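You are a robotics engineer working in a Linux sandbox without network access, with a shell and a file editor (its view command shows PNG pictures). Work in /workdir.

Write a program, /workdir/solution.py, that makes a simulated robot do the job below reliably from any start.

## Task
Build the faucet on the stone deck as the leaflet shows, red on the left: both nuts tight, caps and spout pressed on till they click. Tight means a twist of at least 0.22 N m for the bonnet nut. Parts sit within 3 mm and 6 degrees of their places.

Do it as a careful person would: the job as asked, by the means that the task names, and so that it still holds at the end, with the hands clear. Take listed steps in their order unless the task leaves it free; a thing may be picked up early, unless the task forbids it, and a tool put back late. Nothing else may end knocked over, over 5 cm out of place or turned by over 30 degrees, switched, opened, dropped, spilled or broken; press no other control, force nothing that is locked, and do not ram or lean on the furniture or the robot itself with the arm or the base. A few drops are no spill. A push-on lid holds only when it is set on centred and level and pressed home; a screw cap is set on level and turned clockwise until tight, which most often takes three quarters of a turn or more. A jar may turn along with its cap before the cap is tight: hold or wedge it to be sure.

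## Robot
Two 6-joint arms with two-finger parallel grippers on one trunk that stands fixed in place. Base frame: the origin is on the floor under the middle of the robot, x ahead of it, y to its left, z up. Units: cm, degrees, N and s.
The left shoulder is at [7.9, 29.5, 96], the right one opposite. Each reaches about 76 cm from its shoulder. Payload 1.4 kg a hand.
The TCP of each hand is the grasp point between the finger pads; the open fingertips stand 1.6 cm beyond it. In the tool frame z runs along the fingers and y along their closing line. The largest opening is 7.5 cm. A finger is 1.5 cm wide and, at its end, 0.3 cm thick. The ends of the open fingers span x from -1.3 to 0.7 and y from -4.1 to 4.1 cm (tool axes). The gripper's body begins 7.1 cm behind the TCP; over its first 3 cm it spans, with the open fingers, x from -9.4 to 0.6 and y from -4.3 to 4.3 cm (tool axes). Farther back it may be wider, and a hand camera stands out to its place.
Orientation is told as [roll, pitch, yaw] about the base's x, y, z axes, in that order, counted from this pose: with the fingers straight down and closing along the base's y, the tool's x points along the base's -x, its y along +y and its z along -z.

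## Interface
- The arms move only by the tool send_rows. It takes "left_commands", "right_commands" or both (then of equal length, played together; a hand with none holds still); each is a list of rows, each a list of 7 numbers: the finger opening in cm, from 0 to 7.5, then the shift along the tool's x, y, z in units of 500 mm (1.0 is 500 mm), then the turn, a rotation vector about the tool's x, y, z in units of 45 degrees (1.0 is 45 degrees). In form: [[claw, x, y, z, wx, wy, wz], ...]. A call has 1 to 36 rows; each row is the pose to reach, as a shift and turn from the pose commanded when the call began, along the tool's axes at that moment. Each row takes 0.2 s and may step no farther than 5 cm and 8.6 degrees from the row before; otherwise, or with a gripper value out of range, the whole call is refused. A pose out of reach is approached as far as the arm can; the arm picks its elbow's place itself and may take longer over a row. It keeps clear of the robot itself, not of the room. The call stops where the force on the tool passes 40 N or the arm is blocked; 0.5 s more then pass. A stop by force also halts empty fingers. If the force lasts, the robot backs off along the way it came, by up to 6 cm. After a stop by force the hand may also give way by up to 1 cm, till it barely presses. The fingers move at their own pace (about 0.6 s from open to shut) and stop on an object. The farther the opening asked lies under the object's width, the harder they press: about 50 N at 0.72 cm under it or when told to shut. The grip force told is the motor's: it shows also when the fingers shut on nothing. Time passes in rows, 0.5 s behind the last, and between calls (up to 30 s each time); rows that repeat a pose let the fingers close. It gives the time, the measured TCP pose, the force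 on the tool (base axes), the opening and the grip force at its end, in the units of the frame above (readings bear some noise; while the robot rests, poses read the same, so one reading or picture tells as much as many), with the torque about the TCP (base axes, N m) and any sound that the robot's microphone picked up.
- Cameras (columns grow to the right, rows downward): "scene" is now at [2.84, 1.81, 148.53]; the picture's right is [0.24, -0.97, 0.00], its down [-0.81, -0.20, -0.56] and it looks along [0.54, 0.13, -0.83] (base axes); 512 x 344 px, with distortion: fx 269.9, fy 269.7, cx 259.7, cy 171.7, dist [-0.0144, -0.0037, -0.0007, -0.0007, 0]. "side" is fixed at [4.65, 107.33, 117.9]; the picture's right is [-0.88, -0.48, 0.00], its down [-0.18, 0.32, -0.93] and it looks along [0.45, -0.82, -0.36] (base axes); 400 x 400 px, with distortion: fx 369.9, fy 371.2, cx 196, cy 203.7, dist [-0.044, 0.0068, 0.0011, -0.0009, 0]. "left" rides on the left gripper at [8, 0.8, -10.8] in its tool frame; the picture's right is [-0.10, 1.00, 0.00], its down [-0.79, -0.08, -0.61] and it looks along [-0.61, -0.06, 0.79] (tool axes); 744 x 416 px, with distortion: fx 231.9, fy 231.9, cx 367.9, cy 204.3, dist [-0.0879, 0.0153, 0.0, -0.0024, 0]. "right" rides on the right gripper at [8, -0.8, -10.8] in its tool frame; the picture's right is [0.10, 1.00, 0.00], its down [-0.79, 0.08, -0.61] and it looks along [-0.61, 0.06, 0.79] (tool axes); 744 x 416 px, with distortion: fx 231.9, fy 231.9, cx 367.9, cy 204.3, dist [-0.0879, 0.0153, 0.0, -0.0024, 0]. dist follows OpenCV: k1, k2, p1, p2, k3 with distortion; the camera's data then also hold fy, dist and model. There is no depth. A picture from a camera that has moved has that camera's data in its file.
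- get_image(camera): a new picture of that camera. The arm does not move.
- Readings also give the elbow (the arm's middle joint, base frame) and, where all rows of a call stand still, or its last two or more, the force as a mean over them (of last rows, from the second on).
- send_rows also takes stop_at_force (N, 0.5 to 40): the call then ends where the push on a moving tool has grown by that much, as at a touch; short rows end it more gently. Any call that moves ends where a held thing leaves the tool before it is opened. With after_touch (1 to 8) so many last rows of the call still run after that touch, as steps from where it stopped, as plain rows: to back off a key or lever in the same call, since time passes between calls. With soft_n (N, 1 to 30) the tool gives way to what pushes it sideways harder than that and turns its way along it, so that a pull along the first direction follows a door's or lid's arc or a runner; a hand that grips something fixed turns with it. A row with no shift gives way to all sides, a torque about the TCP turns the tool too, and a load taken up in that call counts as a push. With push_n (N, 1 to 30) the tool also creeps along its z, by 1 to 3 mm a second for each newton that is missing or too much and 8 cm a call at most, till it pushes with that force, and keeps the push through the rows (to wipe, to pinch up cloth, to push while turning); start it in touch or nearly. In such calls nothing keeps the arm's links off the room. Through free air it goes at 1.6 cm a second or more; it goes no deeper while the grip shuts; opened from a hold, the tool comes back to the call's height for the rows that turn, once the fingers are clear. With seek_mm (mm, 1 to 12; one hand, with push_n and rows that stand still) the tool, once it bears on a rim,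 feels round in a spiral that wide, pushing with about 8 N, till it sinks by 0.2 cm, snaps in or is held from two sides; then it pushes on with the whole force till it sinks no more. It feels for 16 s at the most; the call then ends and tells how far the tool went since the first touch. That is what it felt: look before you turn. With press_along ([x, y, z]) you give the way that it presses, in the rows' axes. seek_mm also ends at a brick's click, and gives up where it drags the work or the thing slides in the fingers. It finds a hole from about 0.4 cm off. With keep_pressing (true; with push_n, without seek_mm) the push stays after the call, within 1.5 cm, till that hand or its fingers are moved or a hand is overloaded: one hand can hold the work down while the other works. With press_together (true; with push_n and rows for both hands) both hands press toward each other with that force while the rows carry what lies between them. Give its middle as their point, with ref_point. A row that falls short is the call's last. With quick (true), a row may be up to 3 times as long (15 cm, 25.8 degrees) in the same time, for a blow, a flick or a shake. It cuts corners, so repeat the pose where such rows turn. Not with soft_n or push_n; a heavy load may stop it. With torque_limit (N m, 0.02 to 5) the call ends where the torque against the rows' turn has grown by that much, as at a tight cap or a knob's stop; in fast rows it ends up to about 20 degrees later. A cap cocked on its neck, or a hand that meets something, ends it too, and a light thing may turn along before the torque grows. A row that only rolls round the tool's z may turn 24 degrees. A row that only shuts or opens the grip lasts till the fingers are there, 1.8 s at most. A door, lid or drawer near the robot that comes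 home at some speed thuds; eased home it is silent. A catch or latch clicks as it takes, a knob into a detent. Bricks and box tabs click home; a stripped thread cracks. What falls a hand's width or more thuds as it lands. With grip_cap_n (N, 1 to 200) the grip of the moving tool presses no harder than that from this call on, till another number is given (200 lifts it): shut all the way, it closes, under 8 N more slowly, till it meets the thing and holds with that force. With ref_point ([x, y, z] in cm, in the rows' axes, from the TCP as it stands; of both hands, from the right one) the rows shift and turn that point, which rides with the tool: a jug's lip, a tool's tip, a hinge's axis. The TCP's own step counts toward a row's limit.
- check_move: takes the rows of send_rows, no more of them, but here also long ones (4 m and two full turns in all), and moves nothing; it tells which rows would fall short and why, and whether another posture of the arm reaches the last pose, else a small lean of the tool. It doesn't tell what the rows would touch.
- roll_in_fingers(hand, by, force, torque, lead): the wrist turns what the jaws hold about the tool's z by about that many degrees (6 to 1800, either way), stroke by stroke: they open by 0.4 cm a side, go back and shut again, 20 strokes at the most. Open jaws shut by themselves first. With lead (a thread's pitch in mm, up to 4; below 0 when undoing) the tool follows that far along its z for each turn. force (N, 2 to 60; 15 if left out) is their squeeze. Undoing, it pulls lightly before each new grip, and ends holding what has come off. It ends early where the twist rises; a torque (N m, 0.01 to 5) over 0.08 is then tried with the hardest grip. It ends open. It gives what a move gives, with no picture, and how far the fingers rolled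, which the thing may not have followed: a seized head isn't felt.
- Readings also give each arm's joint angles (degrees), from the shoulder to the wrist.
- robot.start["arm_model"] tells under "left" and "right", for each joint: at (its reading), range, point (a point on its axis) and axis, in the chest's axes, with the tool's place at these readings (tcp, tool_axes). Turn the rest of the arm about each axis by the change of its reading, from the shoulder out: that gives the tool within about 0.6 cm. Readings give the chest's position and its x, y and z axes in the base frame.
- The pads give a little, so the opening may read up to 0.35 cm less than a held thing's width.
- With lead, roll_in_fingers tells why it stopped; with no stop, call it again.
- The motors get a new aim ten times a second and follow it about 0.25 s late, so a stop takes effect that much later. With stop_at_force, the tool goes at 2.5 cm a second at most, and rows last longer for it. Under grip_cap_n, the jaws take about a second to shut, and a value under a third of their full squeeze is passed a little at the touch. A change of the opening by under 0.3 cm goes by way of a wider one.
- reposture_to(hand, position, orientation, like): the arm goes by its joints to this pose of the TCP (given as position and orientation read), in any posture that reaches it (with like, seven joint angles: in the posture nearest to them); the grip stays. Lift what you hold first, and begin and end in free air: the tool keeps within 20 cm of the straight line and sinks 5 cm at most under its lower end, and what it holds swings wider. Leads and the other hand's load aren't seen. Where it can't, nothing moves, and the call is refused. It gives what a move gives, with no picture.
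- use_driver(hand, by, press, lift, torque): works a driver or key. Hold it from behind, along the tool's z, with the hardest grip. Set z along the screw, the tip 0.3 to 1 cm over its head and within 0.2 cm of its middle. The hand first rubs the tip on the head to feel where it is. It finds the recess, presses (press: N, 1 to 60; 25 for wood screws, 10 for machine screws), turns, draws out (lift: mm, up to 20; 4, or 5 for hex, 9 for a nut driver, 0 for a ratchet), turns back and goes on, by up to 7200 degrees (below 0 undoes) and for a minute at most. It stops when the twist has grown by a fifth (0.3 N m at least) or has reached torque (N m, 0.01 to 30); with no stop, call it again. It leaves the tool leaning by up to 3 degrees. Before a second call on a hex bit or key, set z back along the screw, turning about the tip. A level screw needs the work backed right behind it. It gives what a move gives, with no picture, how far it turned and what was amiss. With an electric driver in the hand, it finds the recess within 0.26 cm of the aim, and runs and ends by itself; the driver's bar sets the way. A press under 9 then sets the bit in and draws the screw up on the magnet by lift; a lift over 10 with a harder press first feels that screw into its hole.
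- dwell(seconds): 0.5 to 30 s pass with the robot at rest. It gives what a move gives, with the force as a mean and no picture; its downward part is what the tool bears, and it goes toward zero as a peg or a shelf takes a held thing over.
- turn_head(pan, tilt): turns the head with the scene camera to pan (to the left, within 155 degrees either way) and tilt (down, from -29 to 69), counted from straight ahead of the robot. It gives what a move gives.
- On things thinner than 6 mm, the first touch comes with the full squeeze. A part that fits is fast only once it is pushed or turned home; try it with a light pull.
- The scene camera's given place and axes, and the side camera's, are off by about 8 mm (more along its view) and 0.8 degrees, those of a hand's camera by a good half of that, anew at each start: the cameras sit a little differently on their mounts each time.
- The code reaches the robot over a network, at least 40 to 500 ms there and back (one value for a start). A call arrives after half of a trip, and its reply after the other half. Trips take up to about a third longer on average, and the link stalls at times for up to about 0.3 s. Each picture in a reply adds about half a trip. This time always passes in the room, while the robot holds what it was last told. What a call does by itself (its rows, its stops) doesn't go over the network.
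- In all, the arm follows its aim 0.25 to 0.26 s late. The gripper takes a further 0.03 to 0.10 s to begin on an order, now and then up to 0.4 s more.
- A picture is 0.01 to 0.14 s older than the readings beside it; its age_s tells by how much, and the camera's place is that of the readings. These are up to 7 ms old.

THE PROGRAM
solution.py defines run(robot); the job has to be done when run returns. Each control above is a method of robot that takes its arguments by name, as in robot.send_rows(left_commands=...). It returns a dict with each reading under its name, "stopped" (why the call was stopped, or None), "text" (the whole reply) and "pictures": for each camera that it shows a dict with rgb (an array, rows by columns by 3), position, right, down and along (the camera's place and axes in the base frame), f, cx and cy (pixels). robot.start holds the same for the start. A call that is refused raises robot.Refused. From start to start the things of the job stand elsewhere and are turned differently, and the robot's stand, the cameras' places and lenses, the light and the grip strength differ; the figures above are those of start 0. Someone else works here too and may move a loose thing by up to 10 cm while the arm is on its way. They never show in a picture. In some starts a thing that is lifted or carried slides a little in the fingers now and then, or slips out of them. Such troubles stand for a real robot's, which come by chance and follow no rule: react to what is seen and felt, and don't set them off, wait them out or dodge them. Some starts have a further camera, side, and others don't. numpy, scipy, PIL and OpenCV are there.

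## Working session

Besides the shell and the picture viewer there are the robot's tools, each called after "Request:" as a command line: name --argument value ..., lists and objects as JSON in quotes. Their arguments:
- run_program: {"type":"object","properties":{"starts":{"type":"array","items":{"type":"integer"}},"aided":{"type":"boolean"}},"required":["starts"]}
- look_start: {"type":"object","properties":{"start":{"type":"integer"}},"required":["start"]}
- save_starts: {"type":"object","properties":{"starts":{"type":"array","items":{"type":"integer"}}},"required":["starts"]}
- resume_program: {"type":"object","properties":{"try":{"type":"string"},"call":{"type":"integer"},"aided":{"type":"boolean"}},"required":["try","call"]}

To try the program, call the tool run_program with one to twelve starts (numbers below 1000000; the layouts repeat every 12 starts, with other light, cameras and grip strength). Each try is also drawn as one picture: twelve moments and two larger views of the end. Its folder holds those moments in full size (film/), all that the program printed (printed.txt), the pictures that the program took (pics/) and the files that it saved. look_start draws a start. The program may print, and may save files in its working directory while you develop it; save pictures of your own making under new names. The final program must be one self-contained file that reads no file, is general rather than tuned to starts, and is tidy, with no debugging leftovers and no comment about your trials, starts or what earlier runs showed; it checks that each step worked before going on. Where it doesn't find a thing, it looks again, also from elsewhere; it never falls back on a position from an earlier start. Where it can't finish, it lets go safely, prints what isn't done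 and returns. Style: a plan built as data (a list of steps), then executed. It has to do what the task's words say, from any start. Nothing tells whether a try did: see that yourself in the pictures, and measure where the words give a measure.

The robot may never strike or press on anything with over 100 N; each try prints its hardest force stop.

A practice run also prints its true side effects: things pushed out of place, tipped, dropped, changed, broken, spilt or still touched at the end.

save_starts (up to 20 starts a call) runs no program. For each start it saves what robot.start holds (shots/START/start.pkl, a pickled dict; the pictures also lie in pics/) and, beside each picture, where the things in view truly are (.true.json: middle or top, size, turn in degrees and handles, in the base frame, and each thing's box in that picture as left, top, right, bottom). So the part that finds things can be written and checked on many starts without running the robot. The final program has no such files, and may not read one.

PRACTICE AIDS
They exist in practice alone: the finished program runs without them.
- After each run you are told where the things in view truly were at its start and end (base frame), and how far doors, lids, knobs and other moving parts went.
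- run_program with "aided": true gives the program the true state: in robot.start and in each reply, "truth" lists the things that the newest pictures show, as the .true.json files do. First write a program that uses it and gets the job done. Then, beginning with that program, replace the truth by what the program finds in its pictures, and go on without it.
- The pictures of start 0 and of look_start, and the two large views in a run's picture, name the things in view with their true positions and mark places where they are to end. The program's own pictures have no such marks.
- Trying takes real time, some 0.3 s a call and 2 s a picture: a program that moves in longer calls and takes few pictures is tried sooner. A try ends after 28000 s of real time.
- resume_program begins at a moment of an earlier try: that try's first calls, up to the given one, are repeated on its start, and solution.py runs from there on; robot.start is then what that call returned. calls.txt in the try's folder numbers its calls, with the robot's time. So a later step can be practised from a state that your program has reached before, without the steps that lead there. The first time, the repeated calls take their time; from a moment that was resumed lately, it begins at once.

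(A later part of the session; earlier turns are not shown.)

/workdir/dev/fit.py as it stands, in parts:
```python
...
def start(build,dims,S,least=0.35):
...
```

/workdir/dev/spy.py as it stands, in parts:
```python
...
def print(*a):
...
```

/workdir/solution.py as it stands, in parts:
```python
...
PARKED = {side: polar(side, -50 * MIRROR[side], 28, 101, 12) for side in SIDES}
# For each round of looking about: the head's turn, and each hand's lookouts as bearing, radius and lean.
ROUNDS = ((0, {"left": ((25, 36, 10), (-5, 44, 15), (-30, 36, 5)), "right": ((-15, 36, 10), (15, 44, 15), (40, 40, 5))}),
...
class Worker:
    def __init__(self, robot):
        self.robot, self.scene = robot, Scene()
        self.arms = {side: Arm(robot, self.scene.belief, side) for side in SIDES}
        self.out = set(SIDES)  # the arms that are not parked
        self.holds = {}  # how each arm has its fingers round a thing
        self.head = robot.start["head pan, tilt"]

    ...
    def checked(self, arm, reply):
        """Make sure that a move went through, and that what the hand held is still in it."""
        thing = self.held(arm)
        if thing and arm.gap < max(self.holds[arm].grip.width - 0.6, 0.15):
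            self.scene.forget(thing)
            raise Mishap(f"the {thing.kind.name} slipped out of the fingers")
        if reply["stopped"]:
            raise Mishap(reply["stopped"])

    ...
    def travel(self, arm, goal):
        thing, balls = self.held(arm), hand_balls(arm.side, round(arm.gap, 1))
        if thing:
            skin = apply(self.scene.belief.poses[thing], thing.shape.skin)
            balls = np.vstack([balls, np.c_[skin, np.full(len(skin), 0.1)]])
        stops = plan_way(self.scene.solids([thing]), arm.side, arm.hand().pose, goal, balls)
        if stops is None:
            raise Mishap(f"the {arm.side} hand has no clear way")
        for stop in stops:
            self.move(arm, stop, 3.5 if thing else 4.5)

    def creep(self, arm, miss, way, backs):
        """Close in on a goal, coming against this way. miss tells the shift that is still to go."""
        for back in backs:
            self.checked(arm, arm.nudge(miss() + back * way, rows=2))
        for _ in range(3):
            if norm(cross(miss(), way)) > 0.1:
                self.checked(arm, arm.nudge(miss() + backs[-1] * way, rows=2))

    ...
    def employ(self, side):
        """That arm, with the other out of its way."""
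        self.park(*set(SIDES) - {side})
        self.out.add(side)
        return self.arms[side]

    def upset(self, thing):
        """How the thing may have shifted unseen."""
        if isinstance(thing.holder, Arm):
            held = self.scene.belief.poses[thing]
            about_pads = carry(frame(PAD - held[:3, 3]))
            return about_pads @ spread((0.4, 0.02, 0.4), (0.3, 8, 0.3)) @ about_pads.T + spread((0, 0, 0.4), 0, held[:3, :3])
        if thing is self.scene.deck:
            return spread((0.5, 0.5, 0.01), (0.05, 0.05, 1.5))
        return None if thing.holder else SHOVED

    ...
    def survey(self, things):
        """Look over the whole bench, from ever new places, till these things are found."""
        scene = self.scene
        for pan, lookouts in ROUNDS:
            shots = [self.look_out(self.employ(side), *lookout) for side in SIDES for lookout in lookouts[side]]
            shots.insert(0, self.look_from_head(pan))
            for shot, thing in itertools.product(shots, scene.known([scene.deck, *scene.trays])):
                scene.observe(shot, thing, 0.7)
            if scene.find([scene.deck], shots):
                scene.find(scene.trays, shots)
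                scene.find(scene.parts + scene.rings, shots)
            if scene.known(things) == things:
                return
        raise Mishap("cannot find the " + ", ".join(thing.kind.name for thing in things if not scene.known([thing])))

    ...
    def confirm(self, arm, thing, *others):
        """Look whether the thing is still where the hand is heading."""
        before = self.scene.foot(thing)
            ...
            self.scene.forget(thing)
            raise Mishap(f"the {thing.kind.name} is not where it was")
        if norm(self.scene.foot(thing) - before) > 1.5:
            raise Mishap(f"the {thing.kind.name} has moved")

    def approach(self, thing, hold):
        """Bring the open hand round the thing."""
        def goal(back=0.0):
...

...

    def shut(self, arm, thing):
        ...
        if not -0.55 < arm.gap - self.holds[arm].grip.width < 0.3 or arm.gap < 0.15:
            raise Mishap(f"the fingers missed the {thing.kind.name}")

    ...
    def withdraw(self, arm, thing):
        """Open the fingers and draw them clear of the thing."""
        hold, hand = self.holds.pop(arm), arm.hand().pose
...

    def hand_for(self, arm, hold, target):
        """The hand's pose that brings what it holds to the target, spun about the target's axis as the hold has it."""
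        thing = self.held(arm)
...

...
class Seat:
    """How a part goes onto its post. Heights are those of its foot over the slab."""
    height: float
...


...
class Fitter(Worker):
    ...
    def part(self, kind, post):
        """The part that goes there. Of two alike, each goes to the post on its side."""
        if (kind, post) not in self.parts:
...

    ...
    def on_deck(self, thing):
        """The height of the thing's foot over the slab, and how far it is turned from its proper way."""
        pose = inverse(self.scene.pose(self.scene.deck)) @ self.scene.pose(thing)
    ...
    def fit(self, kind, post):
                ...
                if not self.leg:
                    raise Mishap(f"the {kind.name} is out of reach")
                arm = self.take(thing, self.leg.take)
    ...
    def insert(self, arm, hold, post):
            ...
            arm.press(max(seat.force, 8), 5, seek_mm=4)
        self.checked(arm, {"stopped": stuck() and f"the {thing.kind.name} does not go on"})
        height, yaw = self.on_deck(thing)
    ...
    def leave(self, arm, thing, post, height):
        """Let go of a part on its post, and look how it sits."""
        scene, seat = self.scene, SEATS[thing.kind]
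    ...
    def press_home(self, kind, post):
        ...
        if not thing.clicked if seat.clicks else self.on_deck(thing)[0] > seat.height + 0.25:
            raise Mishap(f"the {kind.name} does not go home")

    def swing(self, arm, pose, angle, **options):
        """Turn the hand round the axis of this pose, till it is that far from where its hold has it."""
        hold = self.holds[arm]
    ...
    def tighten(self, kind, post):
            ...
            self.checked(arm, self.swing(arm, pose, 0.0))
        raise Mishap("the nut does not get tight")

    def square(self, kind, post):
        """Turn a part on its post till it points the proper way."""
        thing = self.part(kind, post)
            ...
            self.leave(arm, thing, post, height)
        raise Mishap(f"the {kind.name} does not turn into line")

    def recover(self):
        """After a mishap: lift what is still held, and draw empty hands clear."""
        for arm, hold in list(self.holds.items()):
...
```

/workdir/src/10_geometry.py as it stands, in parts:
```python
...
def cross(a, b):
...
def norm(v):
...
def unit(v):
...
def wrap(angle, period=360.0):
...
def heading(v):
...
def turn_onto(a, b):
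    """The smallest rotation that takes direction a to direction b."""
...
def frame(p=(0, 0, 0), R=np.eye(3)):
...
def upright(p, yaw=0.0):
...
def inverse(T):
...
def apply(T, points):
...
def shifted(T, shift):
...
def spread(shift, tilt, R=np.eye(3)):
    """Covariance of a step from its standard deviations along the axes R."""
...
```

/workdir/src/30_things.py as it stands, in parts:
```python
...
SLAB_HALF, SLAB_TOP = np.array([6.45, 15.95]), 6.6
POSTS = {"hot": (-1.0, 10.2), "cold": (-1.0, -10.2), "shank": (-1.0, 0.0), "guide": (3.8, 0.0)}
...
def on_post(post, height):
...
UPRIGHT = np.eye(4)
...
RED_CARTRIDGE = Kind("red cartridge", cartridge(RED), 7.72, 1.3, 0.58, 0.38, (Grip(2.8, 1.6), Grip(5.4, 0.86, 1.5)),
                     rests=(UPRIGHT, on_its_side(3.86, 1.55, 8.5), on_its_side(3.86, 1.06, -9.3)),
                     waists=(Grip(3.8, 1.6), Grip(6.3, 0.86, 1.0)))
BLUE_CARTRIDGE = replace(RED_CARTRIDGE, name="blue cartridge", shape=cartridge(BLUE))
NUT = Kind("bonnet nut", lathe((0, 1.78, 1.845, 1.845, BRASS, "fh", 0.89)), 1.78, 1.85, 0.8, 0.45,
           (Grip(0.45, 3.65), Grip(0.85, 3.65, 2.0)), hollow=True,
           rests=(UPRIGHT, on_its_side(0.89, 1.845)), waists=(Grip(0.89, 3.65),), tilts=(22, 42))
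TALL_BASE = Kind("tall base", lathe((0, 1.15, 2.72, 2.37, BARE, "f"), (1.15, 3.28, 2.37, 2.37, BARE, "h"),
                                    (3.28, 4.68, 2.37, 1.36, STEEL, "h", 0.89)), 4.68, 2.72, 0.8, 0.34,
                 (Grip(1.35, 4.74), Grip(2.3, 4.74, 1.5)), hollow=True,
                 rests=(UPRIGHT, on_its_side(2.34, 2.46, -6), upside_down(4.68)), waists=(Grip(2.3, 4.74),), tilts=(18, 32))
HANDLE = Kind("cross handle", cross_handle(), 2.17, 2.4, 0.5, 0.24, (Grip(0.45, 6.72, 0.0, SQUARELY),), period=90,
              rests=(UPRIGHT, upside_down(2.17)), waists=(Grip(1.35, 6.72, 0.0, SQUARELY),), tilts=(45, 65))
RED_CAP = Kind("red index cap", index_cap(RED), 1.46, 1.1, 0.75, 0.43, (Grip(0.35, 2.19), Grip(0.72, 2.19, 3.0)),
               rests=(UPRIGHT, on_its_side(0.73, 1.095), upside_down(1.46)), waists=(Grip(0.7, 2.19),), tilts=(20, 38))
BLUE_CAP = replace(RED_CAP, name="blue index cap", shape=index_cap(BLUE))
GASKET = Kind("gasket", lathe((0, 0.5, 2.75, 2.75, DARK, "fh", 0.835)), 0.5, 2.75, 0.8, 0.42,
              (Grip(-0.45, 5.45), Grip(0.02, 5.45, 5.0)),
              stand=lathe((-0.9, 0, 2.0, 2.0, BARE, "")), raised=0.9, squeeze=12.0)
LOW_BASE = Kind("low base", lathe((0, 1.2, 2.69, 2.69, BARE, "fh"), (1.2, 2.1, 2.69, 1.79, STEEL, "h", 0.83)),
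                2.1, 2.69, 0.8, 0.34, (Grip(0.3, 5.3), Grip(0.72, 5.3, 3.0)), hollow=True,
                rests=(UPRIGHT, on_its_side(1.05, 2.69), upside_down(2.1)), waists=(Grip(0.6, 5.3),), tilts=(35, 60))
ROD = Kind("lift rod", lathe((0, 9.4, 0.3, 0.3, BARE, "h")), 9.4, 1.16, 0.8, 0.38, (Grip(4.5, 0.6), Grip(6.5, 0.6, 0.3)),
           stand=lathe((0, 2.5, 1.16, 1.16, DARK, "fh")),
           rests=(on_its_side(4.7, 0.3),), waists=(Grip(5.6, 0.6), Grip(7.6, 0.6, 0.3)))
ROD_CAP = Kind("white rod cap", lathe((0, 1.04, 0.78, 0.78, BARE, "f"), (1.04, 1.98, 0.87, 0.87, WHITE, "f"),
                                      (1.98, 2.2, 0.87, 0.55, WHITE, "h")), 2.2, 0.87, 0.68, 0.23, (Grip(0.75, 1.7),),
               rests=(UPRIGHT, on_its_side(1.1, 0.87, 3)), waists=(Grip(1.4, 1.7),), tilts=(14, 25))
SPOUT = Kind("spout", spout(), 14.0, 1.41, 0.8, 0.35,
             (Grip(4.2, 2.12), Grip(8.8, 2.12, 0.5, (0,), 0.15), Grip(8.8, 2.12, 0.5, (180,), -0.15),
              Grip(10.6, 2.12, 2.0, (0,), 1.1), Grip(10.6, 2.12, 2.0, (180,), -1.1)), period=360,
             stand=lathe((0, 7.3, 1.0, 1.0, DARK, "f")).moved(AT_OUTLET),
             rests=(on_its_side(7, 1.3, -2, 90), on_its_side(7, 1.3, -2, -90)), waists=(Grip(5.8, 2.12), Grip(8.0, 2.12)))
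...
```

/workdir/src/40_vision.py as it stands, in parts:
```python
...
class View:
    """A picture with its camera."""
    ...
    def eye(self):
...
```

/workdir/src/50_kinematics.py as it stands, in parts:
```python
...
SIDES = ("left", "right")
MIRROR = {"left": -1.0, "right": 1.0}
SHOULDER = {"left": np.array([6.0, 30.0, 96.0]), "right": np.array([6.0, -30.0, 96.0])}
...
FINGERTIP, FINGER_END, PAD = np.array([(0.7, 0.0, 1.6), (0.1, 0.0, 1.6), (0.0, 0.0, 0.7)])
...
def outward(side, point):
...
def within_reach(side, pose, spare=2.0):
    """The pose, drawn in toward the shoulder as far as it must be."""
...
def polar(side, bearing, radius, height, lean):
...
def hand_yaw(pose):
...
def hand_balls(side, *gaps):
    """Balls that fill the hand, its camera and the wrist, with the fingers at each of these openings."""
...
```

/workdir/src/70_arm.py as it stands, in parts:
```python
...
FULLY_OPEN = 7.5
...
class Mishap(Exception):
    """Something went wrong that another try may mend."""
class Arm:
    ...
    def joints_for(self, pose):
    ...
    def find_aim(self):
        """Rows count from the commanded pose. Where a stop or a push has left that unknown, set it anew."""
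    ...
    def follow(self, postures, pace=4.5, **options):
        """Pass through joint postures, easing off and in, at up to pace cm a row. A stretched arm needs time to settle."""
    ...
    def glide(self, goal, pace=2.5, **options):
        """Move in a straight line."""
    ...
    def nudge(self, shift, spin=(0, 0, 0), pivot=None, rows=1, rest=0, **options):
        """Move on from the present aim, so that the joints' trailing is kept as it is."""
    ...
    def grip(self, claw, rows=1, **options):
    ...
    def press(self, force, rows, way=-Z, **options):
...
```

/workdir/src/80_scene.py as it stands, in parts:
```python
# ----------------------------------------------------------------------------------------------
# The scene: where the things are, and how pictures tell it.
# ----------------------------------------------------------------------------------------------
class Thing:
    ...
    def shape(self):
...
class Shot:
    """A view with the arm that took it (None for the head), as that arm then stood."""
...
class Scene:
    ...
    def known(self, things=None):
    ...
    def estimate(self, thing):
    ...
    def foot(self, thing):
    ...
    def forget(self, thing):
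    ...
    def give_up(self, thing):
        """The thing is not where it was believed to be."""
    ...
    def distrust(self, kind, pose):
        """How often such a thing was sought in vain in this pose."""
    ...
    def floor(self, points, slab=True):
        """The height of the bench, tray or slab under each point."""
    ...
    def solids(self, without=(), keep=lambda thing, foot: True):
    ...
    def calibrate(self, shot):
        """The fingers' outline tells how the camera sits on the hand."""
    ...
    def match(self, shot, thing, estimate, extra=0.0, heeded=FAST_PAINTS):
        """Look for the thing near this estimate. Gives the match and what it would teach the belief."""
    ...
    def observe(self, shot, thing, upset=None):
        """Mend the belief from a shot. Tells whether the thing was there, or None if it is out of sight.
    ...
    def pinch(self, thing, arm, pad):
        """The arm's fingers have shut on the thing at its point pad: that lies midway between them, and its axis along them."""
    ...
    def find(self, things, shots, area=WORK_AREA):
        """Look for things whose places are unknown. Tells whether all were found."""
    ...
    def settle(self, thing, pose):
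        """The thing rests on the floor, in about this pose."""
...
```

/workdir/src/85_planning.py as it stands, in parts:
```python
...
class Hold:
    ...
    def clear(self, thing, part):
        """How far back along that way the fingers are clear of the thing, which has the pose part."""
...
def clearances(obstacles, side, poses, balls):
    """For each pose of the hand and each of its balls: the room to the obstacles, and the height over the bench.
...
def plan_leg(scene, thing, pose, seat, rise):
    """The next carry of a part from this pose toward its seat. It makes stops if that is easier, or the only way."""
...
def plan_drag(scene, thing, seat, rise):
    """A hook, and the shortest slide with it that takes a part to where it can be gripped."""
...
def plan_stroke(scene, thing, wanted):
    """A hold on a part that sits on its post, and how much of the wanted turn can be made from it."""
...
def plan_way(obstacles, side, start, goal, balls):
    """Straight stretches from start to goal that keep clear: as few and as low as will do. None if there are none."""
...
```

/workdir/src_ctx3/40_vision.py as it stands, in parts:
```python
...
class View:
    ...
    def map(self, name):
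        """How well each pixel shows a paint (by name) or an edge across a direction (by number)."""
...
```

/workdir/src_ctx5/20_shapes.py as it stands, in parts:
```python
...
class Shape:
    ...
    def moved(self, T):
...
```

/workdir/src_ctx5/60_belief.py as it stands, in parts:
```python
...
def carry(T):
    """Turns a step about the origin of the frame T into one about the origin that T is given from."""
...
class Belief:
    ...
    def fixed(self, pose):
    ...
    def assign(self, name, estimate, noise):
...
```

```bash
cd /workdir; cat > src/90_worker.py <<'EOF'


# ----------------------------------------------------------------------------------------------
# The worker: moving about, looking, taking things and letting them go.
# ----------------------------------------------------------------------------------------------

PARKED = {side: polar(side, -50 * MIRROR[side], 28, 101, 12) for side in SIDES}
# For each round of looking about: the head's turn, and each hand's lookouts as bearing, radius and lean.
ROUNDS = ((0, {"left": ((25, 36, 10), (-5, 44, 15), (-30, 36, 5)), "right": ((-15, 36, 10), (15, 44, 15), (40, 40, 5))}),
          (20, {"left": ((20, 52, 25), (0, 55, 30), (-18, 52, 25)), "right": ((-10, 50, 25), (15, 55, 30), (35, 55, 30))}),
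          (-25, {"left": ((55, 34, 0), (5, 28, 0), (-45, 32, 0)), "right": ((-35, 32, 0), (0, 28, 0), (45, 30, 0))}))
SHOVED = spread((0.7, 0.7, 0.05), (1, 1, 8))


class Worker:
    def __init__(self, robot):
        self.robot, self.scene = robot, Scene()
        self.arms = {side: Arm(robot, self.scene.belief, side) for side in SIDES}
        self.out = set(SIDES)  # the arms that are not parked
        self.holds = {}  # how each arm has its fingers round a thing
        self.origins = {}  # where each thing was last picked up
        self.unseen = set()  # the things that were not where the last picture should have shown them
        self.head = robot.start["head pan, tilt"]

    def held(self, arm):
        return next((thing for thing in self.scene.parts if thing.holder is arm), None)

    def checked(self, arm, stopped):
        """Make sure that a move went through, and that what the hand held is still in it."""
        thing = self.held(arm)
        if thing and arm.gap < 0.15 + (self.holds[arm].grip.width - 0.6) * bool(stopped):
            self.scene.forget(thing)
            raise Mishap(f"the {thing.kind.name} slipped out of the fingers")
        if stopped:
            raise Mishap(stopped)

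    def move(self, arm, goal, pace=2.5):
        self.checked(arm, arm.glide(goal, pace))

    def body(self, arm):
        """Balls that fill the hand and what it holds."""
        thing = self.held(arm)
        if not thing:
            return hand_balls(arm.side, round(arm.gap, 1), arm.claw)
        skin = apply(self.scene.belief.poses[thing], thing.shape.skin)
        return np.vstack([np.c_[skin, np.full(len(skin), 0.1)], hand_balls(arm.side, round(arm.gap, 1))])

    def travel(self, arm, goal):
        arm.find_aim()
        stops = plan_way(self.scene.solids([self.held(arm)]), arm.side, arm.hand().pose, goal, self.body(arm))
        if stops is None:
            raise Mishap(f"the {arm.side} hand has no clear way")
        for stop in stops:
            self.move(arm, stop, 3.5 if self.held(arm) else 4.5)

    def creep(self, arm, miss, way, backs):
        """Close in on a goal, coming against this way. miss tells the shift that is still to go."""
        for back in backs:
            self.checked(arm, arm.nudge(miss() + back * way, rows=2))
        for _ in range(3):
            if norm(cross(miss(), way)) > 0.1:
                self.checked(arm, arm.nudge(miss() + backs[-1] * way, rows=2))

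    def park(self, *sides):
        for side in SIDES:
            if side in sides and side in self.out:
                self.travel(self.arms[side], PARKED[side])
                self.out.remove(side)

    def employ(self, side):
        """That arm, with the other out of its way."""
        self.park(*set(SIDES) - {side})
        self.out.add(side)
        return self.arms[side]

    def upset(self, thing):
        """How the thing may have shifted unseen."""
        if isinstance(thing.holder, Arm):
            held = self.scene.belief.poses[thing]
            about_pads = carry(frame(PAD - held[:3, 3]))
            return about_pads @ spread((0.4, 0.02, 0.4), (0.3, 8, 0.3)) @ about_pads.T + spread((0, 0, 0.3), 0, held[:3, :3])
        if thing is self.scene.deck:
            return spread((0.5, 0.5, 0.01), (0.05, 0.05, 1.5))
        if thing.fitted:
            return spread(0, (0, 0, 12)) if thing.kind.period else None
        return SHOVED

    def study(self, shot, things):
        for thing in self.scene.known(things):
            seen = self.scene.observe(shot, thing, self.upset(thing))
            if seen is not None:
                (self.unseen.discard if seen else self.unseen.add)(thing)

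    def look(self, arm, *things):
        """Take a picture from the hand, and mend from it what is believed of these things."""
        shot = Shot(arm.look(), arm, arm.q, arm.gap)
        self.study(shot, things)
        return shot

    def look_out(self, arm, bearing, radius, lean, height=98):
        arm.claw, obstacles = FULLY_OPEN, self.scene.solids()
        lookouts = [within_reach(arm.side, polar(arm.side, bearing, radius, height + rise, lean)) for rise in (0, 3, 6, 9)]
        room = clearances(obstacles, arm.side, lookouts, self.body(arm))[0].min(1)
        self.travel(arm, lookouts[np.minimum(room, 3).argmax()])
        shot = self.look(arm)
        self.scene.calibrate(shot)
        return shot

    def look_round(self, point):
        """Two shots of the surroundings of a point."""
        side = min(SIDES, key=lambda side: norm(point - SHOULDER[side]) - 8 * (side in self.out))
        arm, radius = self.employ(side), np.clip(norm((point - SHOULDER[side])[:2]) - 8, 28, 55)
        shots = [self.look_out(arm, heading(outward(side, point)) + aside, radius, max(0, 1.5 * (radius - 36)), 94)
                 for aside in (-8, 8)]
        for shot in shots:
            self.study(shot, [self.scene.deck, *self.scene.trays])
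        return shots

    def look_from_head(self, pan):
        self.park(*SIDES)
        self.robot.turn_head(pan=self.head[0] + pan, tilt=self.head[1])
        shot = Shot(View(self.robot.get_image(camera="scene")["pictures"]["scene"]))
        belief, pose = self.scene.belief, shot.view.pose
        belief.assign("head", belief.fixed(pose), spread((0.7, 0.7, 1.2), 0.7, pose[:3, :3]))
        return shot

    def survey(self, things):
        """Look over the whole bench, from ever new places, till these things are found.
        As one part may have been taken for another, each further round judges the untouched ones anew."""
        scene, earlier = self.scene, []
        for pan, lookouts in ROUNDS:
            fresh = [self.look_out(self.employ(side), *lookout) for side in SIDES for lookout in lookouts[side]]
            shots = [self.look_from_head(pan), *fresh, *earlier]
            for shot, thing in itertools.product(shots, scene.known([scene.deck, *scene.trays])):
                scene.observe(shot, thing)
            for thing in scene.known(scene.parts + scene.rings) if earlier else ():
                if thing.on_stand:
                    del scene.belief.poses[thing]
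            if scene.find([scene.deck], shots):
                scene.find(scene.trays, shots)
                scene.find(scene.parts + scene.rings, shots)
            if scene.known(things) == things:
                return
            earlier = fresh
        raise Mishap("cannot find the " + ", ".join(thing.kind.name for thing in things if not scene.known([thing])))

    def confirm(self, arm, thing, *others):
        """Look whether the thing is still where the hand is heading."""
        before = self.scene.foot(thing)
        self.unseen.discard(thing)
        self.look(arm, *others, thing)
        if thing in self.unseen and not thing.fitted:
            self.scene.give_up(thing)
            raise Mishap(f"the {thing.kind.name} is not where it was")
        if norm(self.scene.foot(thing) - before) > 1.5:
            raise Mishap(f"the {thing.kind.name} has moved")

    def neighbours(self, thing):
        scene = self.scene
        return [other for other in scene.known()
                if other is not thing and (other.kind.large or norm(scene.foot(other) - scene.foot(thing)) < 14)]

    def approach(self, thing, hold):
        """Bring the open hand round the thing."""
        def goal(back=0.0):
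            return hold.hand(scene.pose(thing), back)

        scene, arm = self.scene, self.employ(hold.side)
        arm.claw = hold.grip.opening
        self.travel(arm, within_reach(arm.side, goal(hold.clear(thing, scene.pose(thing)) + 2.5), 1.5))
        self.holds[arm] = hold
        self.confirm(arm, thing, *self.neighbours(thing))
        self.move(arm, goal(2.0))
        self.confirm(arm, thing)
        self.creep(arm, lambda: (goal() - arm.hand().pose)[:3, 3], hold.way(goal()), (1.2, 0.6, 0.25, 0.0))
        tips = apply(goal(), FINGER_END)
        if tips[2] < scene.floor(tips) + 0.2:
            arm.press(2, 4)
        return arm

    def shut(self, arm, thing):
        arm.grip(0.0, grip_cap_n=thing.kind.squeeze)
        if not -0.55 < arm.gap - self.holds[arm].grip.width < 0.3 or arm.gap < 0.15:
            if thing in self.unseen or not thing.fitted:
                self.scene.give_up(thing)
            raise Mishap(f"the fingers missed the {thing.kind.name}")

    def pick_up(self, thing, hold):
        scene, arm = self.scene, self.approach(thing, hold)
        self.shut(arm, thing)
        self.origins[thing] = scene.pose(thing)
        if thing.on_stand:
            scene.empty_stands += thing.kind.stand.moved(scene.pose(thing))
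            thing.on_stand = False
        scene.pinch(thing, arm, apply(hold.hand(np.eye(4)), PAD))
        self.move(arm, within_reach(arm.side, shifted(arm.hand().pose, Z * 4), 1.0), 2.0)
        self.look(arm, thing)

    def withdraw(self, arm, thing):
        """Open the fingers and draw them clear of the thing."""
        hold, hand = self.holds.pop(arm), arm.hand().pose
        arm.grip(hold.grip.opening)
        for back in (2.0, hold.clear(thing, self.scene.pose(thing)) + 1.0):
            self.move(arm, within_reach(arm.side, shifted(hand, hold.way(hand) * back), 1.0))

    def hand_for(self, arm, hold, target):
        """The hand's pose that brings what it holds to the target, spun about the target's axis as the hold has it."""
        thing = self.held(arm)
        hand = inverse(self.scene.belief.poses[thing])
        spin = wrap(heading(hold.hand(np.eye(4))[:3, 1]) - heading(hand[:3, 1]))
        if thing.kind.period and abs(wrap(spin, thing.kind.period)) < 6:
            spin -= wrap(spin, thing.kind.period)
        self.holds[arm] = replace(self.holds[arm], head_on=hold.head_on)
        return target @ upright(0, spin) @ hand

    def set_down(self, arm, hold, pose, rest):
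        """Let go of the held thing in this pose. Unless it then stands as it was put, it has to be found again."""
        thing, scene = self.held(arm), self.scene
        self.travel(arm, within_reach(arm.side, self.hand_for(arm, hold, shifted(pose, Z * 3.5)), 1.5))
        self.look(arm, scene.deck, thing)
        self.move(arm, self.hand_for(arm, hold, shifted(pose, Z * 0.6)), 1.5)
        arm.press(3, 6)
        thing.rest = rest
        scene.settle(thing, scene.pose(thing))
        self.withdraw(arm, thing)
        if pose[2, 2] < 0.99:
            scene.forget(thing)

    def drag(self, thing, hook, slide):
        """Slide a hollow thing along with the fingertips in its top."""
        def goal(over=0.0):
            return hook.hand(scene.foot(thing) + Z * (thing.kind.height + over))

        scene, arm = self.scene, self.employ(hook.side)
        arm.claw = 0.0
        self.travel(arm, within_reach(arm.side, goal(5), 1.5))
        self.confirm(arm, thing, *self.neighbours(thing))
        self.move(arm, within_reach(arm.side, goal(2), 0.9), 1.0)
        self.confirm(arm, thing)
        self.creep(arm, lambda: (goal() - arm.hand().pose)[:3, 3], Z, (1.2, 0.7, 0.35))
        arm.press(2, 5)
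        before = arm.hand().pose
        arm.nudge(slide, rows=min(36, math.ceil(norm(slide) / 0.4)), push_n=2, press_along=(-before[2, :3]).tolist())
        scene.settle(thing, shifted(scene.pose(thing), (arm.hand().pose - before)[:3, 3]))
        scene.forget(thing)
        self.move(arm, within_reach(arm.side, shifted(arm.hand().pose, Z * 3), 1.0), 1.0)

    def recover(self):
        """After a mishap: lift what is still held, and draw empty hands clear."""
        for arm, hold in list(self.holds.items()):
            arm.find_aim()
            hand = arm.hand().pose
            if not self.held(arm):
                arm.grip(self.holds.pop(arm).grip.opening)
            arm.glide(within_reach(arm.side, shifted(hand, (Z if self.held(arm) else hold.way(hand)) * 6), 1.5), 2.0)

    def stand_clear(self):
        """Put back what is still held, and park the arms."""
        for arm in self.arms.values():
            thing = self.held(arm)
            if thing:
                self.set_down(arm, self.holds[arm], self.origins[thing], thing.rest)
        self.park(*SIDES)
EOF
cat > src/92_fitter.py <<'EOF'


# ----------------------------------------------------------------------------------------------
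# The fitter: the steps that the plan is made of.
# ----------------------------------------------------------------------------------------------

@dataclass(frozen=True)
class Seat:
    """How a part goes onto its post. Heights are those of its foot over the slab."""
    height: float
    entry: float  # here it is level with the top of what it goes onto
    mouth: float  # here the close fit begins
    force: float
    click_forces: tuple = ()  # if it has to click: what to try after the first force


CAP_SEAT = Seat(7.0, 7.72, 7.72, 5, (10, 16))
SEATS = {RED_CARTRIDGE: Seat(0.0, 2.1, 2.1, 9), BLUE_CARTRIDGE: Seat(0.0, 2.1, 2.1, 9), NUT: Seat(1.6, 7.72, 4.8, 6),
         TALL_BASE: Seat(0.0, 7.72, 3.6, 7), HANDLE: Seat(4.8, 7.72, 7.72, 8), RED_CAP: CAP_SEAT, BLUE_CAP: CAP_SEAT,
         GASKET: Seat(0.0, 5.8, 5.8, 4), LOW_BASE: Seat(0.5, 5.8, 5.8, 6), ROD: Seat(0.0, 3.1, 3.1, 4),
         ROD_CAP: Seat(8.4, 9.4, 9.4, 4, (9, 15)), SPOUT: Seat(2.6, 5.8, 5.8, 8, (14, 21, 28))}
CORES = RED_CARTRIDGE, BLUE_CARTRIDGE, ROD  # the parts that others are threaded onto
TIGHT, TIGHT_HEIGHT = 0.5, 1.2  # N m as read, with the wrist's friction in it; where a nut then sits
SQUARE = 3.0  # degrees
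SINKING = 0.022  # cm that the hand's reading sinks for each N that it presses
MOST_CARRIES = 7


class Fitter(Worker):
    def __init__(self, robot):
        super().__init__(robot)
        self.parts = {}  # by kind and post
        self.leg = None

    def part(self, kind, post):
        """The part that goes there. Of two alike, each goes to the post on its side."""
        if (kind, post) not in self.parts:
            deck = self.scene.pose(self.scene.deck)
            free = [thing for thing in self.scene.parts if thing.kind is kind and thing not in self.parts.values()]
            self.parts[kind, post] = max(self.scene.known(free), default=free[0],
                                         key=lambda thing: POSTS[post][1] * deck[:3, 1] @ self.scene.foot(thing))
        return self.parts[kind, post]

    def stack(self, post):
        """The parts that are on the post."""
        return [thing for (_, its_post), thing in self.parts.items() if its_post == post and thing.fitted]

    def bearer(self, kind, post):
        """What such a part is fitted to: the cartridge or rod in the post, or else the deck."""
        return next((thing for thing in self.stack(post) if thing.kind in CORES and kind not in CORES), self.scene.deck)

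    def on_axis(self, kind, post, height):
        """The pose of such a part at this height on the post, leaning as its bearer does."""
        deck, bearer = self.scene.pose(self.scene.deck), self.bearer(kind, post)
        if bearer is self.scene.deck:
            return deck @ on_post(post, height)
        core = self.scene.belief.poses[bearer]
        return deck @ frame(apply(core, Z * height), turn_onto(Z, core[:3, 2]))

    def on_deck(self, thing):
        """The height of the thing's foot over the slab, and how far it is turned from its proper way."""
        pose = inverse(self.scene.pose(self.scene.deck)) @ self.scene.pose(thing)
        return pose[2, 3] - SLAB_TOP, wrap(heading(pose[:3, 0]), thing.kind.period) if thing.kind.period else 0.0

    def clicked(self, post):
        """Whether the last sound that was heard while a hand was at this post was that of clicking on."""
        back = inverse(self.scene.pose(self.scene.deck))
        sounds = sorted((sound for arm in self.arms.values() for sound in arm.sounds), key=lambda sound: sound[0])
        words = [word for _, place, word in sounds if post == min(POSTS, key=lambda at: norm(apply(back, place)[:2] - POSTS[at]))]
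        return words[-1:] == ["snap"]

    def mount(self, thing, post, height, yaw, seated=None):
        """The part is on its post: at this height, or down on its seat."""
        scene, seated = self.scene, seated or SEATS[thing.kind].height
        drop, bearer = max(height - seated, 0) / 2, self.bearer(thing.kind, post)
        pose = inverse(scene.pose(bearer)) @ self.on_axis(thing.kind, post, seated + drop) @ upright(0, yaw)
        thing.holder, thing.rest, thing.on_stand = bearer, UPRIGHT, False
        scene.belief.assign(thing, scene.belief.fixed(pose), spread((0.04, 0.04, 0.12 + drop), (1, 1, 4)))

    def leave(self, arm, thing, post, height, yaw):
        """Let go of a part on its post, and look how it sits."""
        self.mount(thing, post, height, yaw)
        self.withdraw(arm, thing)
        self.look(arm, self.scene.deck, *self.stack(post))

    def find_all(self):
        self.survey([self.scene.deck, *self.scene.parts])

    def search(self, thing, post):
        """Find a part whose place is unknown: first on its post and round where it was last seen."""
        scene, kind = self.scene, thing.kind
        if thing in scene.last_seen:
            near, seat = scene.last_seen[thing], self.on_axis(kind, post, SEATS[kind].height)
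            shots = self.look_round(near)
            if norm((near - seat[:3, 3])[:2]) < 3 and not scene.distrust(kind, seat):
                for yaw in np.arange(0, kind.period or 1, 15):
                    self.mount(thing, post, SEATS[kind].height + 1, yaw)
                    if all(scene.match(shot, thing, scene.estimate(thing))[0].score > kind.faint for shot in shots):
                        self.study(shots[0], [thing])
                        return self.unseen.add(thing)
                scene.forget(thing)
            if scene.find([thing], shots, (near[:2] - 18, near[:2] + 18)):
                return
        self.survey([thing])

    def fit(self, kind, post):
        scene, seat, thing = self.scene, SEATS[kind], self.part(kind, post)
        for _ in range(MOST_CARRIES):
            if not scene.known([thing]):
                self.search(thing, post)
            if thing.fitted:
                return
            if not thing.holder:
                lowest = seat.height + kind.raised
                goal = self.on_axis(kind, post, lowest), seat.entry + 1 - lowest
                self.leg = plan_leg(scene, thing, scene.pose(thing), *goal)
                if not self.leg:
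                    hook, slide = plan_drag(scene, thing, *goal) if kind.hollow and not thing.fallen else (None, None)
                    if not hook:
                        scene.give_up(thing)
                        raise Mishap(f"the {kind.name} is out of reach")
                    self.drag(thing, hook, slide)
                    continue
                self.pick_up(thing, self.leg.take)
            if self.leg.stop:
                self.set_down(thing.holder, self.leg.put, self.leg.stop.put.pose, self.leg.stop.rest)
            else:
                self.insert(thing.holder, self.leg.put, post)
        raise Mishap(f"the {kind.name} does not get to its place")

    def insert(self, arm, hold, post):
        def hand(height):
            return self.hand_for(arm, hold, self.on_axis(thing.kind, post, height))

        def miss(height):
            return lambda: self.on_axis(thing.kind, post, height)[:3, 3] - scene.foot(thing)

        def stuck():
            return self.on_deck(thing)[0] + SINKING * seat.force > seat.mouth - 0.35 and not self.clicked(post)

        scene, thing = self.scene, self.held(arm)
        seat, watched = SEATS[thing.kind], (scene.deck, *self.stack(post), thing)
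        self.travel(arm, within_reach(arm.side, hand(seat.entry + 3.5), 1.5))
        self.look(arm, *watched)
        self.move(arm, hand(seat.entry + 1.4), 1.0)
        self.look(arm, *watched)
        self.creep(arm, miss(seat.entry), Z, (0.9, 0.6, 0.35))
        self.look(arm, *watched)
        self.creep(arm, miss(seat.mouth), Z, np.arange(0.2, seat.entry - seat.mouth + 0.21, 0.7)[::-1])
        arm.press(seat.force, 6 + round((seat.mouth - seat.height) * 3.5))
        if stuck():
            arm.press(max(seat.force, 8), 5, seek_mm=4)
        self.checked(arm, stuck() and f"the {thing.kind.name} does not go on")
        height, yaw = self.on_deck(thing)
        if seat.click_forces and abs(yaw) < SQUARE:
            self.click(arm, seat, post)
            self.checked(arm, not self.clicked(post) and f"the {thing.kind.name} does not click")
        self.leave(arm, thing, post, height + SINKING * seat.force, yaw)

    def click(self, arm, seat, post):
        """Press ever harder till it clicks. The joints give way outward under a load, so the push leans toward
        the shoulder. Then ease off: fingers that open under a load spring and knock the part off again."""
        way = unit(-Z - 0.3 * outward(arm.side, arm.hand().pose[:3, 3]))
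        for force in seat.click_forces:
            if not self.clicked(post):
                arm.press(force, 6, way)
        arm.press(1, 8)

    def regrip(self, thing, angle=0.0):
        """Bring a hand round a part on its post. Gives the arm, and how much of this turn it can make."""
        hold, stroke = plan_stroke(self.scene, thing, angle)
        if not hold:
            raise Mishap(f"the {thing.kind.name} is out of reach")
        return self.approach(thing, hold), stroke

    def press_home(self, kind, post):
        """Unless a part has clicked, or is seen to be down on its seat, press it again."""
        def home(play):
            return self.clicked(post) if seat.click_forces else self.on_deck(thing)[0] < seat.height + play

        self.fit(kind, post)
        seat, thing = SEATS[kind], self.part(kind, post)
        if home(0.25) and (seat.click_forces or thing not in self.unseen):
            return
        arm, _ = self.regrip(thing)
        self.shut(arm, thing)
        arm.press(seat.force, 8)
        self.click(arm, replace(seat, click_forces=seat.click_forces or (14,)), post)
        self.leave(arm, thing, post, *self.on_deck(thing))
        if not home(0.4):
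            raise Mishap(f"the {kind.name} does not go home")

    def swing(self, arm, pose, angle, **options):
        """Turn the hand round the axis of this pose, till it is that far from where its hold has it."""
        hold = self.holds[arm]
        now = wrap(hand_yaw(arm.hand().pose) - hand_yaw(hold.hand(pose)))
        angles = np.linspace(now, angle, math.ceil(abs(angle - now) / 8) + 2)[1:]
        return arm.follow([arm.joints_for(hold.hand(pose @ upright(0, a))) for a in angles], **options)

    def tighten(self, kind, post):
        def twist():
            return (arm.torque + cross(arm.hand().pose[:3, 3] - pose[:3, 3], arm.force) / 100)[2]

        self.fit(kind, post)
        nut = self.part(kind, post)
        (arm, stroke), pose = self.regrip(nut, -360), self.scene.pose(nut)
        for _ in range(round(1800 / -stroke)):
            self.shut(arm, nut)
            stopped = self.swing(arm, pose, stroke, torque_limit=0.15)
            for _ in range(5 * bool(stopped)):
                if twist() < TIGHT:
                    arm.nudge(0 * Z, -4 * Z, pose[:3, 3], rest=2)
            if twist() >= TIGHT:
                self.mount(nut, post, TIGHT_HEIGHT, 0.0, TIGHT_HEIGHT)
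                return self.withdraw(arm, nut)
            arm.grip(self.holds[arm].grip.opening)
            arm.find_aim()
            pose = shifted(pose, Z * stroke / 3600)
            self.checked(arm, self.swing(arm, pose, 0.0))
        raise Mishap("the nut does not get tight")

    def square(self, kind, post):
        """Turn a part on its post till it points the proper way."""
        self.fit(kind, post)
        thing = self.part(kind, post)
        for _ in range(5):
            if abs(self.on_deck(thing)[1]) < SQUARE:
                return
            arm, stroke = self.regrip(thing, -self.on_deck(thing)[1])
            self.shut(arm, thing)
            (height, yaw), before = self.on_deck(thing), hand_yaw(arm.hand().pose)
            self.swing(arm, self.scene.pose(thing), stroke, torque_limit=0.5)
            self.leave(arm, thing, post, height, yaw + hand_yaw(arm.hand().pose) - before)
        raise Mishap(f"the {kind.name} does not turn into line")

    def inspect(self):
        for shot in self.look_round(self.scene.foot(self.scene.deck)):
            self.study(shot, self.parts.values())
EOF
cat > src/99_plan.py <<'EOF'


# ----------------------------------------------------------------------------------------------
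# The plan, in the leaflet's order. A step that finds its work done only checks it.
# ----------------------------------------------------------------------------------------------

def steps(actions, *parts):
    return [(action, kind, post) for kind, post in parts for action in actions.split()]


def pair(hot, cold=None):
    return (hot, "hot"), (cold or hot, "cold")


PLAN = [
    ("find_all",),
    *steps("fit press_home", *pair(RED_CARTRIDGE, BLUE_CARTRIDGE)),
    *steps("fit press_home tighten", *pair(NUT)),
    *steps("fit press_home", *pair(TALL_BASE)),
    *steps("fit press_home square", *pair(HANDLE)),
    *steps("fit press_home", *pair(RED_CAP, BLUE_CAP)),
    *steps("fit press_home", (GASKET, "shank"), (LOW_BASE, "shank"), (ROD, "guide"), (ROD_CAP, "guide")),
    *steps("fit square press_home", (SPOUT, "shank")),
    ("inspect",),
    *steps("square", *pair(HANDLE), (SPOUT, "shank")),
    *steps("press_home", *pair(RED_CAP, BLUE_CAP), (ROD_CAP, "guide"), (SPOUT, "shank")),
]
TRIES = 7


def describe(step):
    return " ".join(getattr(word, "name", word) for word in step)


def carry_out(fitter, step):
    """Tells whether the step was done."""
    for attempt in range(TRIES):
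        try:
            if attempt:
                fitter.recover()
            getattr(fitter, step[0])(*step[1:])
            return True
        except (Mishap, fitter.robot.Refused) as mishap:
            print(f"{describe(step)}: {mishap}")
    return False


def run(robot):
    fitter = Fitter(robot)
    left = list(itertools.dropwhile(lambda step: carry_out(fitter, step), PLAN))
    if left:
        with contextlib.suppress(Mishap, robot.Refused):
            fitter.recover()
    carry_out(fitter, ("stand_clear",))
    print("Not done: " + "; ".join(map(describe, left)) if left else "The faucet is built.")
EOF
awk '/^STEP 23/{p=1} /^STEP 24/{p=0} p' runs/014_start10/trace.txt | cut -c1-190; grep -h -A22 "fit white rod cap" runs/014_start6/trace.txt | grep -v crept | cut -c1-170 | head -16
```

```text
STEP 23 fit blue index cap cold call 467 t 708.1 cpu 79
  approach blue index cap at [ 40.78 -19.92  74.4 ] left lean 45 tip 0.35 off -10 spare 7.0
    look[471] d:-0.42 t:F0.19/0.30 t:T1.19 bn:T1.27 lr:T1.01 wrc:F0.52/0.50 bic:T0.95 err [-0.13  0.1   0.09] tilt 0/0
    look[473] bic:T1.01 err [-0.12  0.1   0.08] tilt 0/0
    crept in 4, miss [-0.07  0.06 -0.08]
    shut gap 2.04 force 49.4
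    look[480] bic:T0.93/0.92 err [-0.07 -0.    0.32] tilt 0/0 deckpos [-13.62 -35.15] foot -2.7
  insert left lean 45 tip 0.35 off 1 spare 13.3
    look[483] d:-0.51 bic:T0.92/0.91 err [0.03 0.11 0.01] tilt 2/2 deckpos [ -1.4  -10.22] foot 11.1
    look[485] d:-0.85 bic:T0.83/0.82 err [ 0.02 -0.01 -0.08] tilt 1/1 deckpos [ -1.49 -10.11] foot 9.4
    crept in 4, miss [ 0.04 -0.09  0.23]
    look[490] d:-0.75 bic:T0.83/0.84 err [-0.01  0.21  0.03] tilt 2/2 deckpos [ -0.91 -10.36] foot 7.8
    crept in 4, miss [0.1  0.06 0.01]
    press[495] 5  F [-2.1  1.7  6.9] gap 2.04 foot [ -0.5  -10.54   6.76]
    press[496] 28  F [ 3.8 -1.   9.1] gap 2.04 foot [  0.44 -10.88   4.06]
    look[500] d:-0.86 bic:F0.17 err [-6.51  1.65  6.63] tilt 90/0 deckpos [  5.34 -12.41] foot -0.3
STEP 30 fit white rod cap guide call 722 t 1123.8 cpu 107
  approach white rod cap at [ 48.05 -41.31  73.89] right lean 52 tip 0.75 off 13 spare 26.4
    look[726] d:-0.94 t:T1.02 t:-0.00 s:T1.01 wrc:T0.75/0.78 err [0.28 0.05 0.07] tilt 0/1
    look[728] wrc:T0.74/0.77 err [0.23 0.08 0.11] tilt 0/1
    shut gap 1.62 force 58.6
    look[735] wrc:T0.71/0.76 err [ 0.29 -0.05  0.12] tilt 3/2 deckpos [ -4.66 -49.89] foot -2.2
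  insert right lean 52 tip 0.75 off -1 spare 4.5
    look[738] d:-0.76 lr:F0.47 wrc:T0.63/0.64 err [ 0.23  0.23 -0.05] tilt 3/1 deckpos [ 3.72 -0.37] foot 13.6
    look[740] d:-0.66 lr:F0.53 wrc:F0.59/0.67 err [0.18 0.29 0.01] tilt 3/2 deckpos [ 3.32 -0.58] foot 10.8
    look[744] d:T0.82/0.85 lr:F0.57 wrc:T0.61/0.62 err [ 0.27  0.12 -0.05] tilt 3/2 deckpos [ 3.61 -0.27] foot 9.8
    press[746] 4  F [0.9 1.  4.7] gap 1.62 foot [4.25 0.47 8.42]
    press[747] 28  F [-13.1  -9.9  25.3] gap 1.62 foot [4.38 0.76 7.15]
    look[751] d:-0.60 wrc:F0.50 err [0.4  0.17 0.05] tilt 3/1 deckpos [ 3.41 -0.18] foot 8.3
STEP 31 press_home white rod cap guide call 751 t 1163.3 cpu 109
  approach white rod cap at [56.96  8.41 88.86] left lean 52 tip 0.75 off 1 spare 12.5
    look[755] d:-0.91 t:-0.00 t:-0.00 wrc:F0.44 err [0.4  0.17 0.05] tilt 3/1 deckpos [ 3.41 -0.18] foot 8.3
```

```bash
cd /workdir; for s in 0 2 6 9; do echo "== $s"; awk '/^STEP 30/{p=1} /^STEP 32/{p=0} p' runs/014_start$s/trace.txt | grep "heard\|press\[\|STEP\|missed\|slip" | cut -c1-100 | sed 's/  */ /g; s/call.*//' | head -9| tr '\n' ';'; echo; done; grep -n -i "snap" runs/012_start*/printed.txt | cut -c1-160 | head -20; grep -n -i "white" runs/012_start*/printed.txt | cut -c1-200 | head
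```

```text
== 0
STEP 30 fit white rod cap guide ; press[769] 4 F [ 0.9 -0.3 4.1] gap 1.62 foot [ 4.21 -0.05 8.5 ]; press[770] 28 F [7.2 0.5 8.1] gap 1.62 foot [ 4.06 -0.55 6.3 ]; [771] heard: thud;STEP 31 press_home white rod cap guide ;press_home white rod cap guide: the fingers missed the white rod cap;press_home white rod cap guide: the fingers missed the white rod cap;press_home white rod cap guide: the fingers missed the white rod cap;press_home white rod cap guide: the fingers missed the white rod cap;
== 2
STEP 30 fit white rod cap guide ; press[800] 4 F [ 2.3 -0.7 5.1] gap 1.61 foot [ 3.95 -0.01 8.35]; press[801] 28 F [ 4.5 -3. 7.2] gap 1.61 foot [ 3.67 -0.06 5.27];STEP 31 press_home white rod cap guide ;press_home white rod cap guide: the fingers missed the white rod cap;press_home white rod cap guide: the fingers missed the white rod cap;press_home white rod cap guide: the fingers missed the white rod cap;press_home white rod cap guide: the fingers missed the white rod cap;press_home white rod cap guide: the fingers missed the white rod cap;
== 6
STEP 30 fit white rod cap guide ; press[746] 4 F [0.9 1. 4.7] gap 1.62 foot [4.25 0.47 8.42]; press[747] 28 F [-13.1 -9.9 25.3] gap 1.62 foot [4.38 0.76 7.15];STEP 31 press_home white rod cap guide ; [762] heard: snap; press[763] 4 F [-3.5 1.2 5.2] gap 1.62 foot [ 3.99 -0.22 8.28]; press[764] 28 F [-18.1 7.3 27.6] gap 1.62 foot [ 4.75 -0.42 7.04]; press[778] 4 F [-5.7 1.8 4.3] gap 1.62 foot [ 3.9 -0.08 8.33]; press[779] 28 F [-17.7 7.2 26. ] gap 1.62 foot [ 4.79 -0.21 7.11];
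== 9

runs/012_start18/printed.txt:120:CLICK28 None ['heard: snap'] foot [0.63 0.67 5.92] [-10.8  -7.4  28.2] 2.06 t 180.2
runs/012_start6/printed.txt:120:CLICK28 None ['heard: snap'] foot [0.69 0.85 6.7 ] [-13.6 -10.4  27.2] 1.58 t 179.4
runs/012_start6/printed.txt:89:   saw white rod cap 0.51 step [ 0.33 -0.35 -0.38 -1.92 -1.55 -0.08] sd [0.38 0.32 0.19] -> [0.09 0.02 0.07]
runs/012_start6/printed.txt:90:   TRUE white rod cap deck-frame centre [ -4.31 -49.87   1.12] foot -6.6 tilt 0 yaw -178.0 | belief err [ 0.11 -0.28 -0.03] tilt 1.3
runs/012_start6/printed.txt:91:   saw white rod cap 0.41 step [ 0.34  0.   -0.11  0.39  0.17 -0.  ] sd [0.25 0.12 0.15] -> [0.08 0.02 0.03]
runs/012_start6/printed.txt:92:   TRUE white rod cap deck-frame centre [ -4.31 -49.87   1.13] foot -6.6 tilt 0 yaw -178.0 | belief err [ 0.23 -0.27 -0.04] tilt 1.2
runs/012_start6/printed.txt:94:   saw white rod cap 0.29 step [ 0.19 -0.18  0.02 -1.2  -0.68 -0.01] sd [0.21 0.09 0.1 ] -> [0.09 0.02 0.02]
runs/012_start6/printed.txt:95:   TRUE white rod cap deck-frame centre [ -4.31 -49.87   1.13] foot -6.6 tilt 0 yaw -178.0 | belief err [ 0.23 -0.27 -0.04] tilt 1.2
runs/012_start6/printed.txt:98:   saw white rod cap 0.29 step [ 0.04 -0.    0.04  0.92  2.42 -0.09] sd [0.22 0.07 0.12] -> [0.07 0.02 0.02]
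runs/012_start6/printed.txt:99:   TRUE white rod cap deck-frame centre [ -4.8  -50.08   5.23] foot -2.5 tilt 0 yaw -178.0 | belief err [ 0.22 -0.38  0.03] tilt 1.3
runs/012_start6/printed.txt:101:   saw white rod cap 0.20 step [-0.35 -0.28  0.24 -4.37  4.6   0.07] sd [0.18 0.15 0.12] -> [0.06 0.05 0.02]
runs/012_start6/printed.txt:102:   TRUE white rod cap deck-frame centre [ 3.01 -0.59 21.21] foot 13.5 tilt 1 yaw -126.0 | belief err [ 0.26  0.11 -0.18] tilt 0.4
```

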